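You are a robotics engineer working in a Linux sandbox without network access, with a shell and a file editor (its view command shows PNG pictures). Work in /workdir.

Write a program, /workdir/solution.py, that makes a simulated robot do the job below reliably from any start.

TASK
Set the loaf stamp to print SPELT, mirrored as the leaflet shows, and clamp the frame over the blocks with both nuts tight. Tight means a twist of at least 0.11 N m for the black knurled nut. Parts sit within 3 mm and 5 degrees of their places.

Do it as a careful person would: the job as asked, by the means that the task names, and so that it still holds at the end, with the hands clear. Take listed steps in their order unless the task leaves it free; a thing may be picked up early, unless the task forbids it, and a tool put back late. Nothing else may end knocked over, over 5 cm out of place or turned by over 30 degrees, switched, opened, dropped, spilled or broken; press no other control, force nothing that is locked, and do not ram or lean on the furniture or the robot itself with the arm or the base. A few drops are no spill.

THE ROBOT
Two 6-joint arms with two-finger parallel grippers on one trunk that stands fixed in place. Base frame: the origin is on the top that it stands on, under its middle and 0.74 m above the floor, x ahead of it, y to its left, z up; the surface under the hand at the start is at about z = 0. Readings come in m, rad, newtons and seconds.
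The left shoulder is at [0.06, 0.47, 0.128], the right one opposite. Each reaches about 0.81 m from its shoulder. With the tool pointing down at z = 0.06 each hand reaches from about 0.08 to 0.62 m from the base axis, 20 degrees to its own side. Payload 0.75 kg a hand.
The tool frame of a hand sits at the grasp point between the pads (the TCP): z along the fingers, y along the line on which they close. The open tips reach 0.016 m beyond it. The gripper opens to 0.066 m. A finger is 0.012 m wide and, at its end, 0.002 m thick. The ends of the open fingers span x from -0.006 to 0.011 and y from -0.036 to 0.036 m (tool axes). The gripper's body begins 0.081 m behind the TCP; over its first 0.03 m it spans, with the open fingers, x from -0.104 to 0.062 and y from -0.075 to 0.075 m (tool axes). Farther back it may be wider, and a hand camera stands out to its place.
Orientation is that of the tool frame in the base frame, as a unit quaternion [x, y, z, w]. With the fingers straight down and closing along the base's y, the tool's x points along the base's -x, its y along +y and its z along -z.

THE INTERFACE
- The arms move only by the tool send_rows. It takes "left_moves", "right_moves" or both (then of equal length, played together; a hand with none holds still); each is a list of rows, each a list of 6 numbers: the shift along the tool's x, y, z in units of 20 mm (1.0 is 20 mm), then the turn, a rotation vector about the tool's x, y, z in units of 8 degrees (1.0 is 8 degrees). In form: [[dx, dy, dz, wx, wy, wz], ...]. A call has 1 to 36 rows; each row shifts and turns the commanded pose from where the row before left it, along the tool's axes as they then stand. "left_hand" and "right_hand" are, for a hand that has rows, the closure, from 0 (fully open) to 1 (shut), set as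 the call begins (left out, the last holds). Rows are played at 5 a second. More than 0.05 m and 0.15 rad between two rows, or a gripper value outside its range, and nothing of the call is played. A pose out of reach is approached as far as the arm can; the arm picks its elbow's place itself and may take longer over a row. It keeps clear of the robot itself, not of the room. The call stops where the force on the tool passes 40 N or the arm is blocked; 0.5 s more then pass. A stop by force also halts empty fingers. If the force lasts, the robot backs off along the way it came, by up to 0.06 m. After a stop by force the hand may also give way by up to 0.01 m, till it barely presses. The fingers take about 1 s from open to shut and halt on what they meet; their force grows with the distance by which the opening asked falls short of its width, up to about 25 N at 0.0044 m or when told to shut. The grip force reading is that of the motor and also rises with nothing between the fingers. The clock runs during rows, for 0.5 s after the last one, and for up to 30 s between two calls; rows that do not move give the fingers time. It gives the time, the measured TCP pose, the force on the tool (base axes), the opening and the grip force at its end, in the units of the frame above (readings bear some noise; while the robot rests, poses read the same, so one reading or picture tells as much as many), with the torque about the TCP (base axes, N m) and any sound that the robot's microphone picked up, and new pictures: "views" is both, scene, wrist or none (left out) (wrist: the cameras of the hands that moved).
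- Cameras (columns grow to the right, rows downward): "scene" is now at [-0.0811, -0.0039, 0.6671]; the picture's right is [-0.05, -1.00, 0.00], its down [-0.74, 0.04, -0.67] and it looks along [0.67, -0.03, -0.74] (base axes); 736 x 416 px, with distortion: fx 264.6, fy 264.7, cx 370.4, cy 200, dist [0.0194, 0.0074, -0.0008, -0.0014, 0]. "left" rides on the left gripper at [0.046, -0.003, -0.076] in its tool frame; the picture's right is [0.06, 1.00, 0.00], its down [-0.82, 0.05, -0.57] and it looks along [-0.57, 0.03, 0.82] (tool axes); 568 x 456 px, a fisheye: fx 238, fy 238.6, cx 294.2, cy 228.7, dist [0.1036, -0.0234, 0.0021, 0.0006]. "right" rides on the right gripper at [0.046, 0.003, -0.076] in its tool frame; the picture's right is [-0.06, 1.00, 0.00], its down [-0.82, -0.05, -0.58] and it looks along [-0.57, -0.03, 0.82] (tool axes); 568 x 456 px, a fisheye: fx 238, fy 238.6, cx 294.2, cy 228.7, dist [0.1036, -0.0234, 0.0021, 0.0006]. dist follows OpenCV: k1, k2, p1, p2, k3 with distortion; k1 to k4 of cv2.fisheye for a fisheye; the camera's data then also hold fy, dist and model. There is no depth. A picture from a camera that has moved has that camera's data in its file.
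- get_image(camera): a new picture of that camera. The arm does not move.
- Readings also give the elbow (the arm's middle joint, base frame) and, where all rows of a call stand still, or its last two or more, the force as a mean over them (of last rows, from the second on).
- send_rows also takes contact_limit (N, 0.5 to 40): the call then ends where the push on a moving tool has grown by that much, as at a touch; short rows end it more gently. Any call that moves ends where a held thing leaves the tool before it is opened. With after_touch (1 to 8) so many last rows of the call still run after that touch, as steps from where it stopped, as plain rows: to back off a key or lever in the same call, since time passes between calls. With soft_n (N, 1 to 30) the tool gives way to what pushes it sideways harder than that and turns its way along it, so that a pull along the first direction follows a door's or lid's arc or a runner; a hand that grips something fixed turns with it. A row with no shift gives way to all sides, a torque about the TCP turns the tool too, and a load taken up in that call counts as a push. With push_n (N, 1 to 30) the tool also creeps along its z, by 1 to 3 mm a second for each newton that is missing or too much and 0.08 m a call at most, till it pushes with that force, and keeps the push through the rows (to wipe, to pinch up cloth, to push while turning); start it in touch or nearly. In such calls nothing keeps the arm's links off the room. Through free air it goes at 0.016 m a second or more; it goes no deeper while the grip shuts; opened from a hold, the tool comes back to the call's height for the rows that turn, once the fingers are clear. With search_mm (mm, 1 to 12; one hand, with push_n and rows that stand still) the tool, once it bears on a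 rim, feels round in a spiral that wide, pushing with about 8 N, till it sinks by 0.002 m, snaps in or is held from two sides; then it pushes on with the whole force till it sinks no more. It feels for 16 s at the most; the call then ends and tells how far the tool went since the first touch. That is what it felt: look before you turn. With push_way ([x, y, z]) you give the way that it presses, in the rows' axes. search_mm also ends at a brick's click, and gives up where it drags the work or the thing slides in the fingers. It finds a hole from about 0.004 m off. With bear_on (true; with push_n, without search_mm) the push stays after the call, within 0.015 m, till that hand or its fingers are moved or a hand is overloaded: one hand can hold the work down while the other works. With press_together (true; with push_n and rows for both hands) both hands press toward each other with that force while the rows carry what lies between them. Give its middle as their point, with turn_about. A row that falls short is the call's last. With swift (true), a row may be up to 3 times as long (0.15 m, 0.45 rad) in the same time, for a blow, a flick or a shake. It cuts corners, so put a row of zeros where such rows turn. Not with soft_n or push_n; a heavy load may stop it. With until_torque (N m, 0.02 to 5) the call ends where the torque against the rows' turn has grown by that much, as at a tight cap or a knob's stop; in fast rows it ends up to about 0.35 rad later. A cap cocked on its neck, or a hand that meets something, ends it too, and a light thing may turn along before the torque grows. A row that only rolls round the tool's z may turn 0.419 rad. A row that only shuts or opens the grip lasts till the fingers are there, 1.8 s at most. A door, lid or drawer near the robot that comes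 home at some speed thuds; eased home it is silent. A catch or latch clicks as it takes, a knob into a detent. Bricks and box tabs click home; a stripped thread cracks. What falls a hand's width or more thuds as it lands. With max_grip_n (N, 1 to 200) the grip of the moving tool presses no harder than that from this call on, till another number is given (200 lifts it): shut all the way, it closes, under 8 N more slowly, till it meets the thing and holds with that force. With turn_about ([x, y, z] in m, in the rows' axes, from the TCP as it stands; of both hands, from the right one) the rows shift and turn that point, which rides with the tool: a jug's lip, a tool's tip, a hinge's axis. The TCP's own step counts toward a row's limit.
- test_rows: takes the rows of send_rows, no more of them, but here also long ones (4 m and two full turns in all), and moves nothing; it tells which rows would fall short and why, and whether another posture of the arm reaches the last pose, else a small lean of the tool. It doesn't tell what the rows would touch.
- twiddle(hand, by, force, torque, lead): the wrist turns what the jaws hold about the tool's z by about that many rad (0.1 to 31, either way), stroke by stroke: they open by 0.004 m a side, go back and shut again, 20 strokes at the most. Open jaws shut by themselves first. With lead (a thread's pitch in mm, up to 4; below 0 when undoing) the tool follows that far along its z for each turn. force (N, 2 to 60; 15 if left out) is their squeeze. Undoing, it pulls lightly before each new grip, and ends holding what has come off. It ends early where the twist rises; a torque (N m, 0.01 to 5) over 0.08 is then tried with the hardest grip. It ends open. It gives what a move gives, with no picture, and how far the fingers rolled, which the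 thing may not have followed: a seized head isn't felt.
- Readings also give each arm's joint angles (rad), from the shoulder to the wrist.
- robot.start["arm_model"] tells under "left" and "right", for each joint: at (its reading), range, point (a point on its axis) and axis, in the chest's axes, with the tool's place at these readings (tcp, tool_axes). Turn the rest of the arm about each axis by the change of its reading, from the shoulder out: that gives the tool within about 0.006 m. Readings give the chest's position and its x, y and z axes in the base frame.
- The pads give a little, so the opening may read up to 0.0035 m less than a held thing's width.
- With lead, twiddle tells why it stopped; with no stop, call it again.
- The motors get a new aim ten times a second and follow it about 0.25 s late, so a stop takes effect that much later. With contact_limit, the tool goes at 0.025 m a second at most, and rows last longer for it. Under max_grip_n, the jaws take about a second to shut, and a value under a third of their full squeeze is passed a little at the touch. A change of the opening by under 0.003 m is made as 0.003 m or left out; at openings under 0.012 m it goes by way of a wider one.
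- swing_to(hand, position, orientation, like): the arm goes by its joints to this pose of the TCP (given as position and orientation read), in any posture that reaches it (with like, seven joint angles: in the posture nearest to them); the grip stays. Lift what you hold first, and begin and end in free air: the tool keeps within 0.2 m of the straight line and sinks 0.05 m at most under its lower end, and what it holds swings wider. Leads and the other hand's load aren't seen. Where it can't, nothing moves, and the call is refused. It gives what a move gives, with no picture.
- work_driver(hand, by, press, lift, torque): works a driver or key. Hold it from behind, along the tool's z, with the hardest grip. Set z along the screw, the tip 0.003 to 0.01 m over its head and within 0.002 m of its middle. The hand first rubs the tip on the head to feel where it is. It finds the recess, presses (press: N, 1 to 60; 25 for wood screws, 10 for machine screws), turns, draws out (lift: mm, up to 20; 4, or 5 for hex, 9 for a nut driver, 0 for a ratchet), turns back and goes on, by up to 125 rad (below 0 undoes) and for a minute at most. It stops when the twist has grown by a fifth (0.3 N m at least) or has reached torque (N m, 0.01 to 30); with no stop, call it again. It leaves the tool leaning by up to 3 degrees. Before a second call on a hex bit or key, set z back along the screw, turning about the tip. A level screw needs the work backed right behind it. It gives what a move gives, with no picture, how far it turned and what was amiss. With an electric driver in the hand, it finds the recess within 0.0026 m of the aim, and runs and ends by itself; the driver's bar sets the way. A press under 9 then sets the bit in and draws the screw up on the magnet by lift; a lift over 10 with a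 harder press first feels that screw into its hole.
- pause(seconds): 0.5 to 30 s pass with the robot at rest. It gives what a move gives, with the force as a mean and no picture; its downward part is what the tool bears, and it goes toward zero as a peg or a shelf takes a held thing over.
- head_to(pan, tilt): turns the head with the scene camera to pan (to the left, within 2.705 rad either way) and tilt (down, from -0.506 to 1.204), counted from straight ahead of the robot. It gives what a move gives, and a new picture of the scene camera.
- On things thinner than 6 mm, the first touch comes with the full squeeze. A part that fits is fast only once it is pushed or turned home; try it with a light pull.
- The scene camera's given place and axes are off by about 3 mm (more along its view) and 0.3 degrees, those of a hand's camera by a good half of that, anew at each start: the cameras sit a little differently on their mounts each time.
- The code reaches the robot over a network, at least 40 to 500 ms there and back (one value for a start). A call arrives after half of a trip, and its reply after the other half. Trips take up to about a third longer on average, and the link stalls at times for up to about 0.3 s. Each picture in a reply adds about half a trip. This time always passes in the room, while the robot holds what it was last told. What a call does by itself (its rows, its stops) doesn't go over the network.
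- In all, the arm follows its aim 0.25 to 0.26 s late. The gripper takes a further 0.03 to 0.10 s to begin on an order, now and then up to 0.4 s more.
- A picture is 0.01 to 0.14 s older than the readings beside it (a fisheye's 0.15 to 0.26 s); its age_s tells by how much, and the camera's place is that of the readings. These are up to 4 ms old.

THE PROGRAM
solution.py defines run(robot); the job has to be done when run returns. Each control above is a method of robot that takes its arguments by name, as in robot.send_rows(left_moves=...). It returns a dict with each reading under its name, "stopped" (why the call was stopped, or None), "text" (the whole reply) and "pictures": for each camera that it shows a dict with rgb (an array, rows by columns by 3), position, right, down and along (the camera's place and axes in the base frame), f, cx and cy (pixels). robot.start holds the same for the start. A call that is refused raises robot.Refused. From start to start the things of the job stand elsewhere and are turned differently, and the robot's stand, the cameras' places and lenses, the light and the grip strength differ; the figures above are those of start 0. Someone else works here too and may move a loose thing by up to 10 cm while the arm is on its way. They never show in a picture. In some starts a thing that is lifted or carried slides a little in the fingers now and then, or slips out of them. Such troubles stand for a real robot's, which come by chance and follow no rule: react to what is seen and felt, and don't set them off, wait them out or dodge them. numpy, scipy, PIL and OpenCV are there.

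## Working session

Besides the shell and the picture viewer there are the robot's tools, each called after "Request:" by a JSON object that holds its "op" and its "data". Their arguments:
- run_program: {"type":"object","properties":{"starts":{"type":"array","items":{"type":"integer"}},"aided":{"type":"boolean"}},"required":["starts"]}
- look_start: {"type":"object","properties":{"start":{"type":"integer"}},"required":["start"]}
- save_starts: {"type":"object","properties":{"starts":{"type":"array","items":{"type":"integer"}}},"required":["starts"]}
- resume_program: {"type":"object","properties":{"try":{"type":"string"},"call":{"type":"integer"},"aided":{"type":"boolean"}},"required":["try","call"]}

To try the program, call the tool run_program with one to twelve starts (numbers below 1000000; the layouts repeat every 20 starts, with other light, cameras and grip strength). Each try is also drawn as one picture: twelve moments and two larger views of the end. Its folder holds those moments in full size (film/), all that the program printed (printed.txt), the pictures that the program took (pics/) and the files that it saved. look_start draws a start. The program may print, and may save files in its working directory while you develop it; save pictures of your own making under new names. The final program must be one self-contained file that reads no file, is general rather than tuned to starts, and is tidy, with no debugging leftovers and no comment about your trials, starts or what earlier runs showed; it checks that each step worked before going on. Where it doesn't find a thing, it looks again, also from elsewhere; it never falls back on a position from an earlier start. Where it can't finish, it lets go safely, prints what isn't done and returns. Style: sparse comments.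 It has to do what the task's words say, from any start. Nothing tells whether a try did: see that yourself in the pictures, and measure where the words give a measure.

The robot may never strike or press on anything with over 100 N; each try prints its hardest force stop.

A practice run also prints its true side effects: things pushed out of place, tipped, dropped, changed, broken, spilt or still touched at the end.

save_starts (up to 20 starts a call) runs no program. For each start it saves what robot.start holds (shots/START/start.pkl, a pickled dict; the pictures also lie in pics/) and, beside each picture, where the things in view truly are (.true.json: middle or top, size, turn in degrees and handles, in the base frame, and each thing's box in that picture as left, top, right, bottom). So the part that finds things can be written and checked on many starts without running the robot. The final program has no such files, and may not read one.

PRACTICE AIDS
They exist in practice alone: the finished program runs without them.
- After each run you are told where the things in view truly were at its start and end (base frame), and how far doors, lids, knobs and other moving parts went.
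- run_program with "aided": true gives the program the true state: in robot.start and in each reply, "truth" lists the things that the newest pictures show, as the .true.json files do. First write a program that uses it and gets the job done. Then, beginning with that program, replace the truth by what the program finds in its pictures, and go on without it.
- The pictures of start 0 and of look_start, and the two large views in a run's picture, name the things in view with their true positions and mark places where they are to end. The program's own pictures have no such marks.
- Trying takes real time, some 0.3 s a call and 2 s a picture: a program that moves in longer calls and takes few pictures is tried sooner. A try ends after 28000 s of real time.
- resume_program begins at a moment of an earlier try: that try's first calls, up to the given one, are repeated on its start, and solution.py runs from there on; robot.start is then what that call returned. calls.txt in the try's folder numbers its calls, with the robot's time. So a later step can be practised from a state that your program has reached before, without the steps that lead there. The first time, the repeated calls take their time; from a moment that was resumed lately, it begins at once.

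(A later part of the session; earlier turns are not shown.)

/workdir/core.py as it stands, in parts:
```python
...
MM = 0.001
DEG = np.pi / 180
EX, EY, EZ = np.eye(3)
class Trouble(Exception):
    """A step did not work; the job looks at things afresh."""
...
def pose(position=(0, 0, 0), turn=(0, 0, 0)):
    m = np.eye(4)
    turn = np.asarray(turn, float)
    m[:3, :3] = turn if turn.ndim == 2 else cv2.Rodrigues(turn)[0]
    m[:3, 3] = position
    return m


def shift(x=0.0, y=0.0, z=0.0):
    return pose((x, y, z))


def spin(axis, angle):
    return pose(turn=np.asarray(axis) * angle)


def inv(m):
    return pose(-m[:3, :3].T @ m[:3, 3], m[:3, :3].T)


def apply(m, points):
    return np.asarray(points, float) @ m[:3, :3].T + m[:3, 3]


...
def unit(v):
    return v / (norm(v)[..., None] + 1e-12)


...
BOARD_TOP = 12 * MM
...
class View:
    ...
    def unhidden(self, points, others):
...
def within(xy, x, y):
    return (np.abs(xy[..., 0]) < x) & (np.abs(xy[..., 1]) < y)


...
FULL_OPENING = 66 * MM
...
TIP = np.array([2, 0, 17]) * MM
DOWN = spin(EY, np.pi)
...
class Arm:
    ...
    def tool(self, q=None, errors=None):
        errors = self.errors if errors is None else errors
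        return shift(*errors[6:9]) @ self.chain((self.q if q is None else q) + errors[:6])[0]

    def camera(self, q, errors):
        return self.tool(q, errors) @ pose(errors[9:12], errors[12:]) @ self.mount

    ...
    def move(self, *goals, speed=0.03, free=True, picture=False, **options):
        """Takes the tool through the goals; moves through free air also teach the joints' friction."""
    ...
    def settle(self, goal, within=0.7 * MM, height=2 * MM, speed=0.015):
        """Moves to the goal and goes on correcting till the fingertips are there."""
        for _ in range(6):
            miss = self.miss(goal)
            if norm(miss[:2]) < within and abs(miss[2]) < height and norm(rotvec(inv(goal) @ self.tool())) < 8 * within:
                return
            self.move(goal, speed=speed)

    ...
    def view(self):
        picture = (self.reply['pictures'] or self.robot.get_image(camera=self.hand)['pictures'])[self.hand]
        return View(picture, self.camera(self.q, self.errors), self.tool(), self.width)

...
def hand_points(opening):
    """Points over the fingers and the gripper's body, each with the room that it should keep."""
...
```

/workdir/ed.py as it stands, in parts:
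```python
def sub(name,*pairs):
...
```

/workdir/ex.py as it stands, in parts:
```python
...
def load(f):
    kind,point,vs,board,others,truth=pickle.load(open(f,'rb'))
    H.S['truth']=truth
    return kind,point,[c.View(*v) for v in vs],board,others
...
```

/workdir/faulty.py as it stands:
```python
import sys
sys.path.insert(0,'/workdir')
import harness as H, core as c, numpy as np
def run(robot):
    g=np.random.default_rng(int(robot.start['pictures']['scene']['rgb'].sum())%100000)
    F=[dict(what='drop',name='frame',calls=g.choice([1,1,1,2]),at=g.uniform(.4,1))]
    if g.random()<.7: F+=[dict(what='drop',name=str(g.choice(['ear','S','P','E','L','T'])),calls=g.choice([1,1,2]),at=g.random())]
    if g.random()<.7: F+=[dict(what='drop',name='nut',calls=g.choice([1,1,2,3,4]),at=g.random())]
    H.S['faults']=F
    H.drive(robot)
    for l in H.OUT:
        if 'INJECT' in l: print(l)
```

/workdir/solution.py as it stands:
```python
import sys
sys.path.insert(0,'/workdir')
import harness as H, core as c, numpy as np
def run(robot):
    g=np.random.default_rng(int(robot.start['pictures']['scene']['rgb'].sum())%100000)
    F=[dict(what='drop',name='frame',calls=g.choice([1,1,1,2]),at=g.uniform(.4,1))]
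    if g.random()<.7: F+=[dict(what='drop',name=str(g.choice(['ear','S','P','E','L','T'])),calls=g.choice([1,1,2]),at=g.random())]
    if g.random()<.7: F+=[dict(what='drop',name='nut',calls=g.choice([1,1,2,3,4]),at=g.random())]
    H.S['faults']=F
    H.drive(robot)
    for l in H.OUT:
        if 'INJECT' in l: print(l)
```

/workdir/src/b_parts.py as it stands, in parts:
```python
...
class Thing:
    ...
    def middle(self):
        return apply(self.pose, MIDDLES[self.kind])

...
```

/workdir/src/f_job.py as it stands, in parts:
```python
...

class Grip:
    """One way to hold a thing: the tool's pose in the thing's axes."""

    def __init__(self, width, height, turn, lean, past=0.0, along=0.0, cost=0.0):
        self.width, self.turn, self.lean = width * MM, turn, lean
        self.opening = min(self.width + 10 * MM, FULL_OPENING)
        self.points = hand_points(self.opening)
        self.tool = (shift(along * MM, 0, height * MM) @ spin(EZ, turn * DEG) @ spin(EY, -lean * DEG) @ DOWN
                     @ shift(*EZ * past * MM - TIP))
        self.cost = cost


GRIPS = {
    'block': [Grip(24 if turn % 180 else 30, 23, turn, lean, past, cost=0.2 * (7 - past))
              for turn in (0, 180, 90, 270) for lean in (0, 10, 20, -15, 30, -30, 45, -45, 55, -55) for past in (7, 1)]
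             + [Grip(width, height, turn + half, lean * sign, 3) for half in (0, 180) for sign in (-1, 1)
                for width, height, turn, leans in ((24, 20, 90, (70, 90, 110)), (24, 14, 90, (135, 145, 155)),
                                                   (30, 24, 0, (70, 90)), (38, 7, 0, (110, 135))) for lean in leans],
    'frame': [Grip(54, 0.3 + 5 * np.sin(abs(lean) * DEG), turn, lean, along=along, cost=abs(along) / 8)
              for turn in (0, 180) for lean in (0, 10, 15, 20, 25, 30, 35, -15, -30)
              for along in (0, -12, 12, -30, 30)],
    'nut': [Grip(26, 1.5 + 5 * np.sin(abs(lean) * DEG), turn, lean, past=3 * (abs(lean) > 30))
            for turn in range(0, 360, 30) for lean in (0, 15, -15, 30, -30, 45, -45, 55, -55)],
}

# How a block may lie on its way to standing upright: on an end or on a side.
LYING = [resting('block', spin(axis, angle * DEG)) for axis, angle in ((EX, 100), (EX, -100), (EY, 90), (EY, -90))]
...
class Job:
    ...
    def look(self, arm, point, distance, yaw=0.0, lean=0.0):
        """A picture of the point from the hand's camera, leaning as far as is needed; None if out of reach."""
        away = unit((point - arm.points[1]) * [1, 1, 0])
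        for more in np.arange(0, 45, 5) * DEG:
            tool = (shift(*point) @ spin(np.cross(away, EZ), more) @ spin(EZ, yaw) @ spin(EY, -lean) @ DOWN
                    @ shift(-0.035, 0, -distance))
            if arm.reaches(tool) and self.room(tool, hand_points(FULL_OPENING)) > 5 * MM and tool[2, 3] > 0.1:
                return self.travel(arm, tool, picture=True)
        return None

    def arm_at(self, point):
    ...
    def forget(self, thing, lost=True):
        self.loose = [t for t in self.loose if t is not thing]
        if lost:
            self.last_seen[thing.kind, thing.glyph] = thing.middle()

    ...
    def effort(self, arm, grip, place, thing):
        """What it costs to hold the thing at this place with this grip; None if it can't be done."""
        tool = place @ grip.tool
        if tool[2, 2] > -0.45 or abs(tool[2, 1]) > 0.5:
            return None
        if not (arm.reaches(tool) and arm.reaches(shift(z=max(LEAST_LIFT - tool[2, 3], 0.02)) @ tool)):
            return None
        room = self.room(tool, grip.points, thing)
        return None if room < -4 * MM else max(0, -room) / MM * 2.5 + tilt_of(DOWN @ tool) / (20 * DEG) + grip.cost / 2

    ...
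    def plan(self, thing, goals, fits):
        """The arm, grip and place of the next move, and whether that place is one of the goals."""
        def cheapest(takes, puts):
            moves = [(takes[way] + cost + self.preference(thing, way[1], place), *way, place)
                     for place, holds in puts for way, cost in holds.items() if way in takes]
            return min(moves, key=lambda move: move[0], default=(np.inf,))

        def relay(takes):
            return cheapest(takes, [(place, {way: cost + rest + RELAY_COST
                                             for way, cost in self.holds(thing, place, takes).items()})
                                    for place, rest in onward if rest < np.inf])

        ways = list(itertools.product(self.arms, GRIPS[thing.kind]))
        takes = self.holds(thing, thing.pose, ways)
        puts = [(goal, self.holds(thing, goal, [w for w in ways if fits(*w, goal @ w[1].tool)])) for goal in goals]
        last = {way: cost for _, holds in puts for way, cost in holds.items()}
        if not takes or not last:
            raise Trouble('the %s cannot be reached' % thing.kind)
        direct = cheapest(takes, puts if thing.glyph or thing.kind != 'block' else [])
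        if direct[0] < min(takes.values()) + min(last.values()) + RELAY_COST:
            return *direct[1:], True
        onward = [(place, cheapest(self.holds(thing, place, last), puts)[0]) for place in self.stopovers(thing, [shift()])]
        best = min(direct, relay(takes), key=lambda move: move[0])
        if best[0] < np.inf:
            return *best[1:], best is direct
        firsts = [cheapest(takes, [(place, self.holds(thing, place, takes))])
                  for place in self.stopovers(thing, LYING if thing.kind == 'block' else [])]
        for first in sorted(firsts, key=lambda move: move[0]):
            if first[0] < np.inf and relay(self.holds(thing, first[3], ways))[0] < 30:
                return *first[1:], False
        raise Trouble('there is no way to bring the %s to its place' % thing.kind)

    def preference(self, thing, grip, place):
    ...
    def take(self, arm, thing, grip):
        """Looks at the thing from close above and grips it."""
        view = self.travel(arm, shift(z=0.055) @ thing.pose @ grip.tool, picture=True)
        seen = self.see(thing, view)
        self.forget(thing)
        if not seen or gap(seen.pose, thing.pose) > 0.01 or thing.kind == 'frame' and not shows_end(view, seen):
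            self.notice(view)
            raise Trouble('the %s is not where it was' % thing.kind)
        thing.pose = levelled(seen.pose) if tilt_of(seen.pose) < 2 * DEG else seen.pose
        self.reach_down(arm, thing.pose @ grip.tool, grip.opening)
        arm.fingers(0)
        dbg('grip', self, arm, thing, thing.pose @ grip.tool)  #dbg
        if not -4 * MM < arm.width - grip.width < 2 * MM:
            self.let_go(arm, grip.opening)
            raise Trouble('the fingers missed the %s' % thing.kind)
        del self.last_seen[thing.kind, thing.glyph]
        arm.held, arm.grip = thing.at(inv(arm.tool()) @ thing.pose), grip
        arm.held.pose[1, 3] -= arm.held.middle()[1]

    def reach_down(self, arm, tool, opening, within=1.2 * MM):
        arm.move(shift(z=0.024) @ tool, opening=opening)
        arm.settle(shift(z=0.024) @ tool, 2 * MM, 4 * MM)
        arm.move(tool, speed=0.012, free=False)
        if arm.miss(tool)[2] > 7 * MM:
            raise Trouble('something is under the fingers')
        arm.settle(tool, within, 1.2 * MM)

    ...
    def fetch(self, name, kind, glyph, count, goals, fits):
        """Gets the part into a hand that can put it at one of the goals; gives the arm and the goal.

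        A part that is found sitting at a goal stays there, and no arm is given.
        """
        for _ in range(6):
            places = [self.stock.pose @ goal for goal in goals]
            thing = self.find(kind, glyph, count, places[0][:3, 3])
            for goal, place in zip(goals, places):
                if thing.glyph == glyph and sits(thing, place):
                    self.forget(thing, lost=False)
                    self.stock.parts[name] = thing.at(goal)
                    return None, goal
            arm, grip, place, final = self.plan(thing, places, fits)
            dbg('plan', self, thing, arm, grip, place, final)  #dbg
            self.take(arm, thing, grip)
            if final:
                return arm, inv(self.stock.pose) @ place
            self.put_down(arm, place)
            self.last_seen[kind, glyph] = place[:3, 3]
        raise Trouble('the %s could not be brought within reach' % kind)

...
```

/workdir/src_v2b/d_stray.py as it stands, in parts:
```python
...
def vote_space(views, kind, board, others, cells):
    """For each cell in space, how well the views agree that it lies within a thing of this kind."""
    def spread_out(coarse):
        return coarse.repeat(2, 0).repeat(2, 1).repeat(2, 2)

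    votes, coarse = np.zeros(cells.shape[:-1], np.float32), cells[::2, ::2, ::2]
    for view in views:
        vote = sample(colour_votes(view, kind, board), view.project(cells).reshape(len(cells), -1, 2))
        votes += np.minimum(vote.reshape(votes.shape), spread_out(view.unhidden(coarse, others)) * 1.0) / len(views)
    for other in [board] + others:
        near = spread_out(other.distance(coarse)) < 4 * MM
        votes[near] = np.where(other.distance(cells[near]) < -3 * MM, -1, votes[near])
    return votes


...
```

View /tmp/m.png

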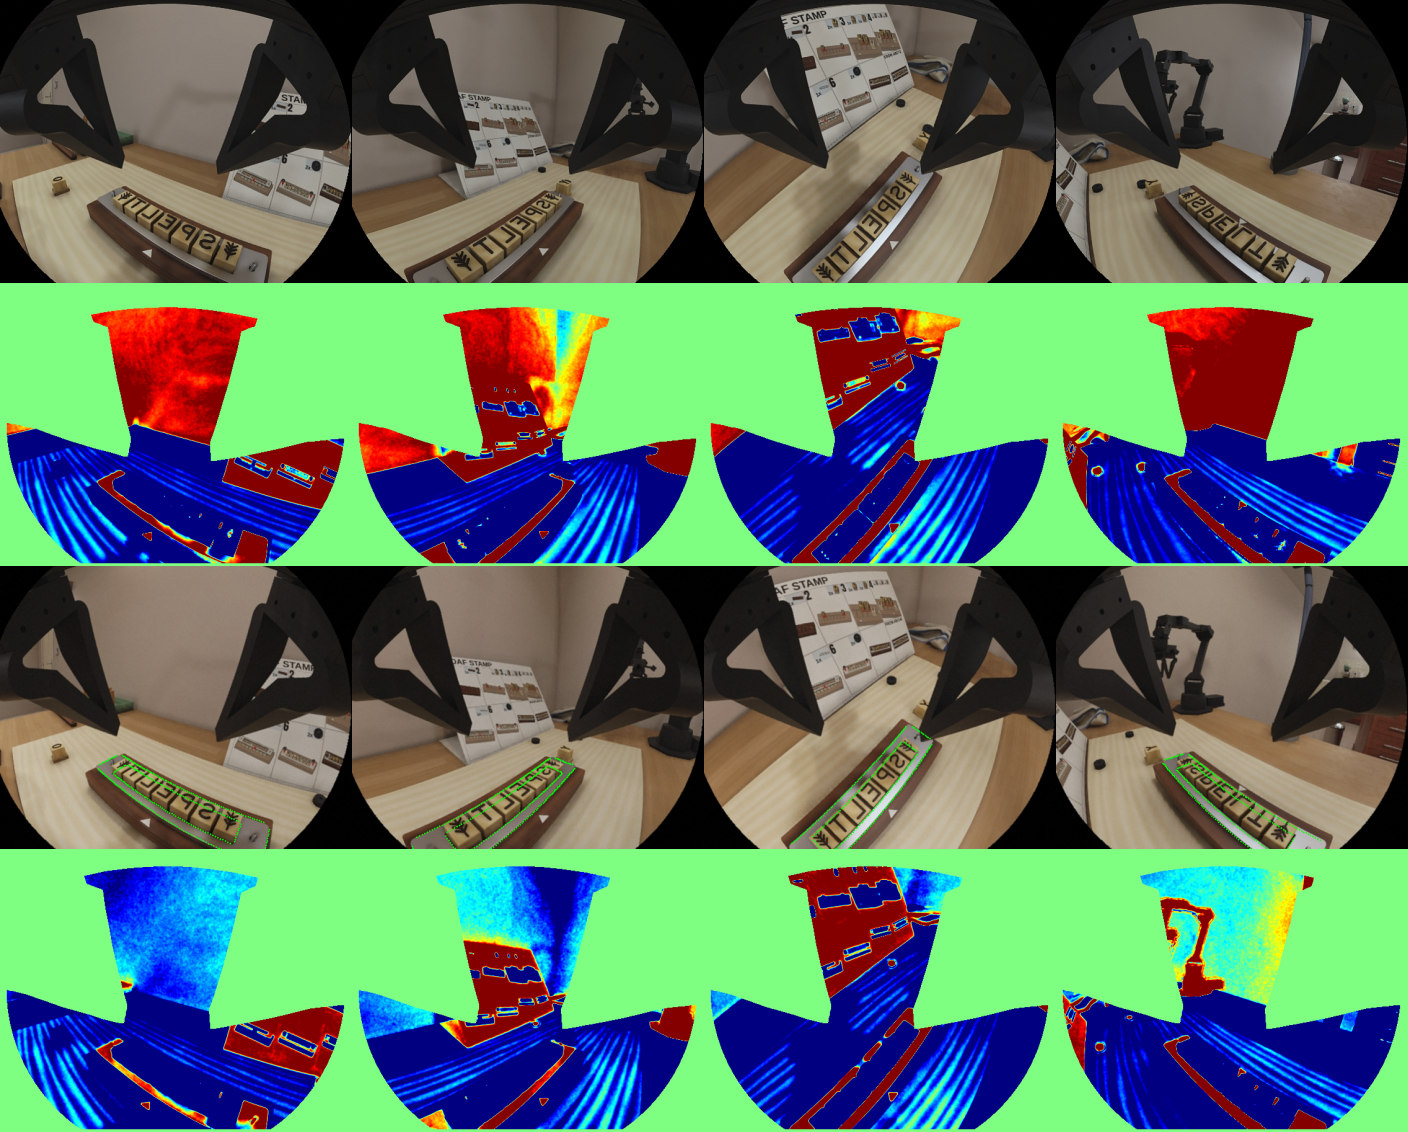

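```bash
cd /workdir
python3 - <<'EOF'
from ed import sub
sub('d_stray.py',
"""        votes += np.minimum(vote.reshape(votes.shape), spread_out(view.unhidden(coarse, others)) * 1.0) / len(views)
""","""        telling, eye = view.unhidden(coarse, others), view.camera[:3, 3]
        if kind == 'frame':  # the leaflet and the walls are as grey as it is
            behind = eye + (coarse - eye) * (eye[2] - BOARD_TOP) / np.maximum(eye[2] - coarse[..., 2:], MM)
            telling &= within(apply(inv(board.pose), behind) + EY * 0.1, 0.6, 0.28)
        votes += np.minimum(vote.reshape(votes.shape), spread_out(telling) * 1.0) / len(views)
""")
sub('f_job.py',
("class Grip:","GRIPS = {"),'''class Grip:
    """One way to hold a thing: a spot in it (mm), the tool's turn and lean (degrees), and how far the tips pass it."""

    def __init__(self, width, spot, turn, lean, past=0.0, cost=0.0):
        self.width, self.spot, self.turn, self.lean, self.cost = width * MM, np.multiply(spot, MM), turn, lean, cost
        self.opening = min(self.width + 10 * MM, FULL_OPENING)
        self.points = hand_points(self.opening)
        self.tool = shift(*self.spot) @ spin(EZ, turn * DEG) @ spin(EY, -lean * DEG) @ DOWN @ shift(*EZ * past * MM - TIP)


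''',
("GRIPS = {","# How a block may lie"),'''GRIPS = {
    'block': [Grip(24 if turn % 180 else 30, (0, 0, 23), turn, lean, past, cost=0.2 * (7 - past))
              for turn in (0, 180, 90, 270) for lean in (0, 10, 20, -15, 30, -30, 45, -45, 55, -55) for past in (7, 1)]
             + [Grip(width, (0, 0, height), turn + half, lean * sign, 3) for half in (0, 180) for sign in (-1, 1)
                for width, height, turn, leans in ((24, 20, 90, (70, 90, 110)), (24, 14, 90, (135, 145, 155)),
                                                   (30, 24, 0, (70, 90)), (38, 7, 0, (110, 135))) for lean in leans],
    'frame': [Grip(width, (along, across, 0.3 + 5 * np.sin(abs(lean) * DEG)), turn, lean, cost=abs(along + 1j * across) / 8)
              for width, across in ((54, 0), (11, 21.4), (11, -21.4)) for along in (0, -12, 12, -30, 30)
              for turn in (0, 180) for lean in (0, 10, 15, 20, 25, 30, 35, -15, -30)],
    'nut': [Grip(26, (0, 0, 1.5 + 5 * np.sin(abs(lean) * DEG)), turn, lean, past=3 * (abs(lean) > 30))
            for turn in range(0, 360, 30) for lean in (0, 15, -15, 30, -30, 45, -45, 55, -55)],
}

''',
"cost=abs(along + 1j * across) / 8","cost=np.hypot(along, across) / 8",
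"abs(tool[2, 1]) > 0.5","abs(tool[2, 1]) > 0.72",
"arm.held.pose[1, 3] -= arm.held.middle()[1]","arm.held.pose[1, 3] -= apply(arm.held.pose, grip.spot)[1]",
("        arm.move(shift(z=0.024) @ tool, opening=opening)","        arm.move(tool, speed=0.012, free=False)"),
'''        """Brings the open fingers to the pose from above, each within its own plane."""
        above = shift(*0.024 * unit(EZ - tool[:3, 1] * tool[2, 1])) @ tool
        arm.move(above, opening=opening)
        arm.settle(above, 2 * MM, 4 * MM)
''',
"""        if not takes or not last:
            raise Trouble('the %s cannot be reached' % thing.kind)
""","""        if not takes or not last:
            return None
""",
"""        raise Trouble('there is no way to bring the %s to its place' % thing.kind)
""","""        return None
""",
'''"""The arm, grip and place of the next move, and whether that place is one of the goals."""''',
'''"""The arm, grip and place of the next move, and whether that place is a goal; None if there is no way."""''',
"""            arm, grip, place, final = self.plan(thing, places, fits)
""","""            move = self.plan(thing, places, fits)
            if not move:
                self.forget(thing)
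                break
            arm, grip, place, final = move
""")
EOF
./build.sh; cat pl.py | head -40; OMP_NUM_THREADS=1 python3 ex.py 0 $(for f in runs/030_*/ex/*.pkl runs/028_start{3,16}/ex/*.pkl runs/025*/ex/*.pkl; do python3 -c "
import pickle,sys,core
k=pickle.load(open('$f','rb'))[0]
print('$f' if k=='frame' else '')"; done | grep -v "030_start9/ex/[2-6]")
```

```text
import pickle,sys,time,numpy as np,harness as H,core as c
from core import *
job=pickle.load(open('runs/026_start15/ck/6.pkl','rb'))
goal=job.stock.pose@shift(0,0,-POCKET_DEPTH); fits=lambda _, grip, __: grip.turn % 180 == 0 and 0 <= grip.lean <= 30
def chain(t):
    out=''
    for i in range(4):
        t0=time.time()
        try: arm,g,place,final=job.plan(t,[goal],fits)
        except Trouble as e: return out+' FAIL %s'%e
        out+=' %s%d/%d->(%d,%d)t%d %.0fs'%(arm.hand[0],g.turn,g.lean,place[0,3]*1e3,place[1,3]*1e3,tilt_of(place)/DEG,time.time()-t0)
        if final: return out
        t=t.at(place)
        if tilt_of(place)<.1: t.glyph='E'
    return out+' LOOP'
for at in ((.569,.217,0),(.25,-.2,.012)):
  for name,rest in (('end',LYING[0]),('side',LYING[2]),('down',resting('block',spin(EX,np.pi)))):
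    for yaw in (0,90,180,270)[:2 if name=='down' else 4]:
        print(at,name,yaw,chain(Thing('block',pose(at,EZ*(yaw+20)*DEG)@rest)))
30_10/029 frame 4 14s OK  None keeper fr d[0. 1. 2.] yaw 0 tilt 0/0 0.89 0.87 0.00 | true at [0, 1, 2] 
30_10/154 frame 4 13s OK  None keeper fr d[0. 1. 1.] yaw 1 tilt 0/0 0.91 0.90 0.00 | true at [0, 1, 2] 
30_10/168 frame 4 13s OK  None keeper fr d[ 2.  3. -1.] yaw -0 tilt 1/0 0.92 0.94 0.00 | true at [0, 1, 2] 
30_17/029 frame 4 14s OK  None keeper fr d[1. 0. 1.] yaw -0 tilt 0/0 0.94 0.92 0.00 | true at [0, 2, 3] 
30_17/185 frame 4 12s OK  None keeper fr d[ 1. -0.  1.] yaw 0 tilt 1/0 0.63 0.98 0.00 | true at [0, 1] 
30_5/028 frame 4 14s OK  None keeper fr d[ 0.  1. -1.] yaw 0 tilt 1/0 0.77 0.88 0.00 | true at [0, 1, 3] 
30_5/192 frame 4 12s OK  None keeper fr d[-1. -0. -0.] yaw -0 tilt 1/1 0.59 0.92 0.00 | true at [0, 1, 2] 
30_6/029 frame 4 14s OK  None keeper fr d[ 0. -1. -0.] yaw 0 tilt 0/0 0.92 0.79 0.00 | true at [0, 2, 4] 
30_6/153 frame 4 10s OK  None keeper fr d[ 1. -0. -1.] yaw -0 tilt 3/0 0.62 0.91 0.00 | true at [0] 
30_7/028 frame 4 14s OK  None keeper fr d[-0.  0. -0.] yaw 0 tilt 0/0 0.95 0.90 0.00 | true at [0, 1, 2] 
30_7/142 frame 4 14s OK  None keeper fr d[ 0. -2.  0.] yaw 0 tilt 1/0 0.69 0.83 0.00 | true at [0, 3, 4] 
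30_9/029 frame 4 13s OK  None keeper fr d[ 0.  0. -0.] yaw 0 tilt 0/0 0.99 0.93 0.00 | true at [0, 1, 2] 
30_9/180 frame 4 13s OK  None keeper fr d[ 0. -0. -0.] yaw 0 tilt 1/0 0.72 0.99 0.00 | true at [0, 2] 
28_3/028 frame 4 12s OK  None keeper fr d[-0.  1. -1.] yaw -0 tilt 0/0 0.70 0.89 0.00 | true at [0, 1, 4] 
28_3/149 frame 4 14s OK  None keeper fr d[ 0.  2. -1.] yaw 1 tilt 1/0 0.70 0.89 0.00 | true at [0, 2, 3] 
28_16/029 frame 4 13s OK  None keeper fr d[1. 0. 0.] yaw 0 tilt 1/0 0.70 0.88 0.00 | true at [1, 2, 3] 
28_16/132 frame 4 13s OK  None keeper fr d[ 0. -1.  0.] yaw -1 tilt 1/0 0.72 0.88 0.00 | true at [0, 3, 4] 
28_16/150 frame 4 13s OK  None keeper fr d[ 0.  1. -0.] yaw -0 tilt 1/0 0.79 0.90 0.00 | true at [0, 3, 6] 
25_14/027 frame 4 13s OK  None keeper fr d[ 0.  1. -1.] yaw 0 tilt 0/0 1.02 0.94 0.00 | true at [0, 1, 2] 
25_14/157 frame 4 11s OK  None keeper fr d[-1. -0. -1.] yaw 0 tilt 2/2 1.03 0.93 0.00 | true at [0, 1, 2] 
25_16/027 frame 4 14s OK  None keeper fr d[0. 0. 0.] yaw 0 tilt 1/0 0.98 0.89 0.00 | true at [0, 1, 2] 
25_17/027 frame 4 14s OK  None keeper fr d[1. 1. 1.] yaw 0 tilt 1/0 1.00 0.86 0.00 | true at [0, 1, 2] 
25_17/158 frame 4 12s OK  None keeper fr d[-1. -1. -0.] yaw 0 tilt 33/33 0.78 0.81 0.00 | true at [0, 1, 2] 
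25_19/027 frame 4 14s OK  None keeper fr d[1. 0. 0.] yaw 0 tilt 1/0 0.97 0.82 0.00 | true at [0, 1, 2] 
25_19/175 frame 4 13s OK  None keeper fr d[ 1.  1. -0.] yaw 0 tilt 0/0 1.12 0.92 0.00 | true at [0, 1, 2] 
```

```bash
cd /workdir && ls && wc -l src/*.py && cat build.sh final.sh devmode.sh
```

```text
__pycache__
bk.py
bk2.py
build.sh
cal3.py
ch2.py
ch3.py
chroma.py
core.py
dev.py
dev_solution.py
devmode.sh
droptest.py
ed.py
ex.py
exall.sh
exz.py
faulty.py
final.sh
fing.py
fr.py
gains.py
geo.py
gl.py
good_v1.py
harness.py
hid.pkl
lf.py
mont.py
mv.py
nb.py
nb2.py
ov.py
pics
pl.py
plot.py
replay
rr.py
runs
sc.py
shots
show.sh
solution.py
sp.py
src
src_v1
src_v2a
src_v2b
st.py
start0
t1.py
t2.py
t3.py
t4.py
v1.py
vis0.py
  101 src/a_geometry.py
  220 src/b_parts.py
  133 src/c_vision.py
  137 src/d_spot.py
  155 src/d_stray.py
  217 src/e_arm.py
  689 src/f_job.py
 1652 total
#!/bin/sh
cd /workdir; cat src/*.py > core.py
#!/bin/sh
# builds the self-contained solution.py
cd /workdir; ./build.sh; grep -v '#dbg$' core.py > solution.py; python3 -m pyflakes solution.py 2>/dev/null; python3 -c "import solution"; wc -l solution.py
#!/bin/sh
cd /workdir; ./build.sh; printf "import sys\nsys.path.insert(0,'/workdir')\nimport harness\ndef run(robot):\n    harness.drive(robot,ov=${1:-False})\n" > solution.py
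```

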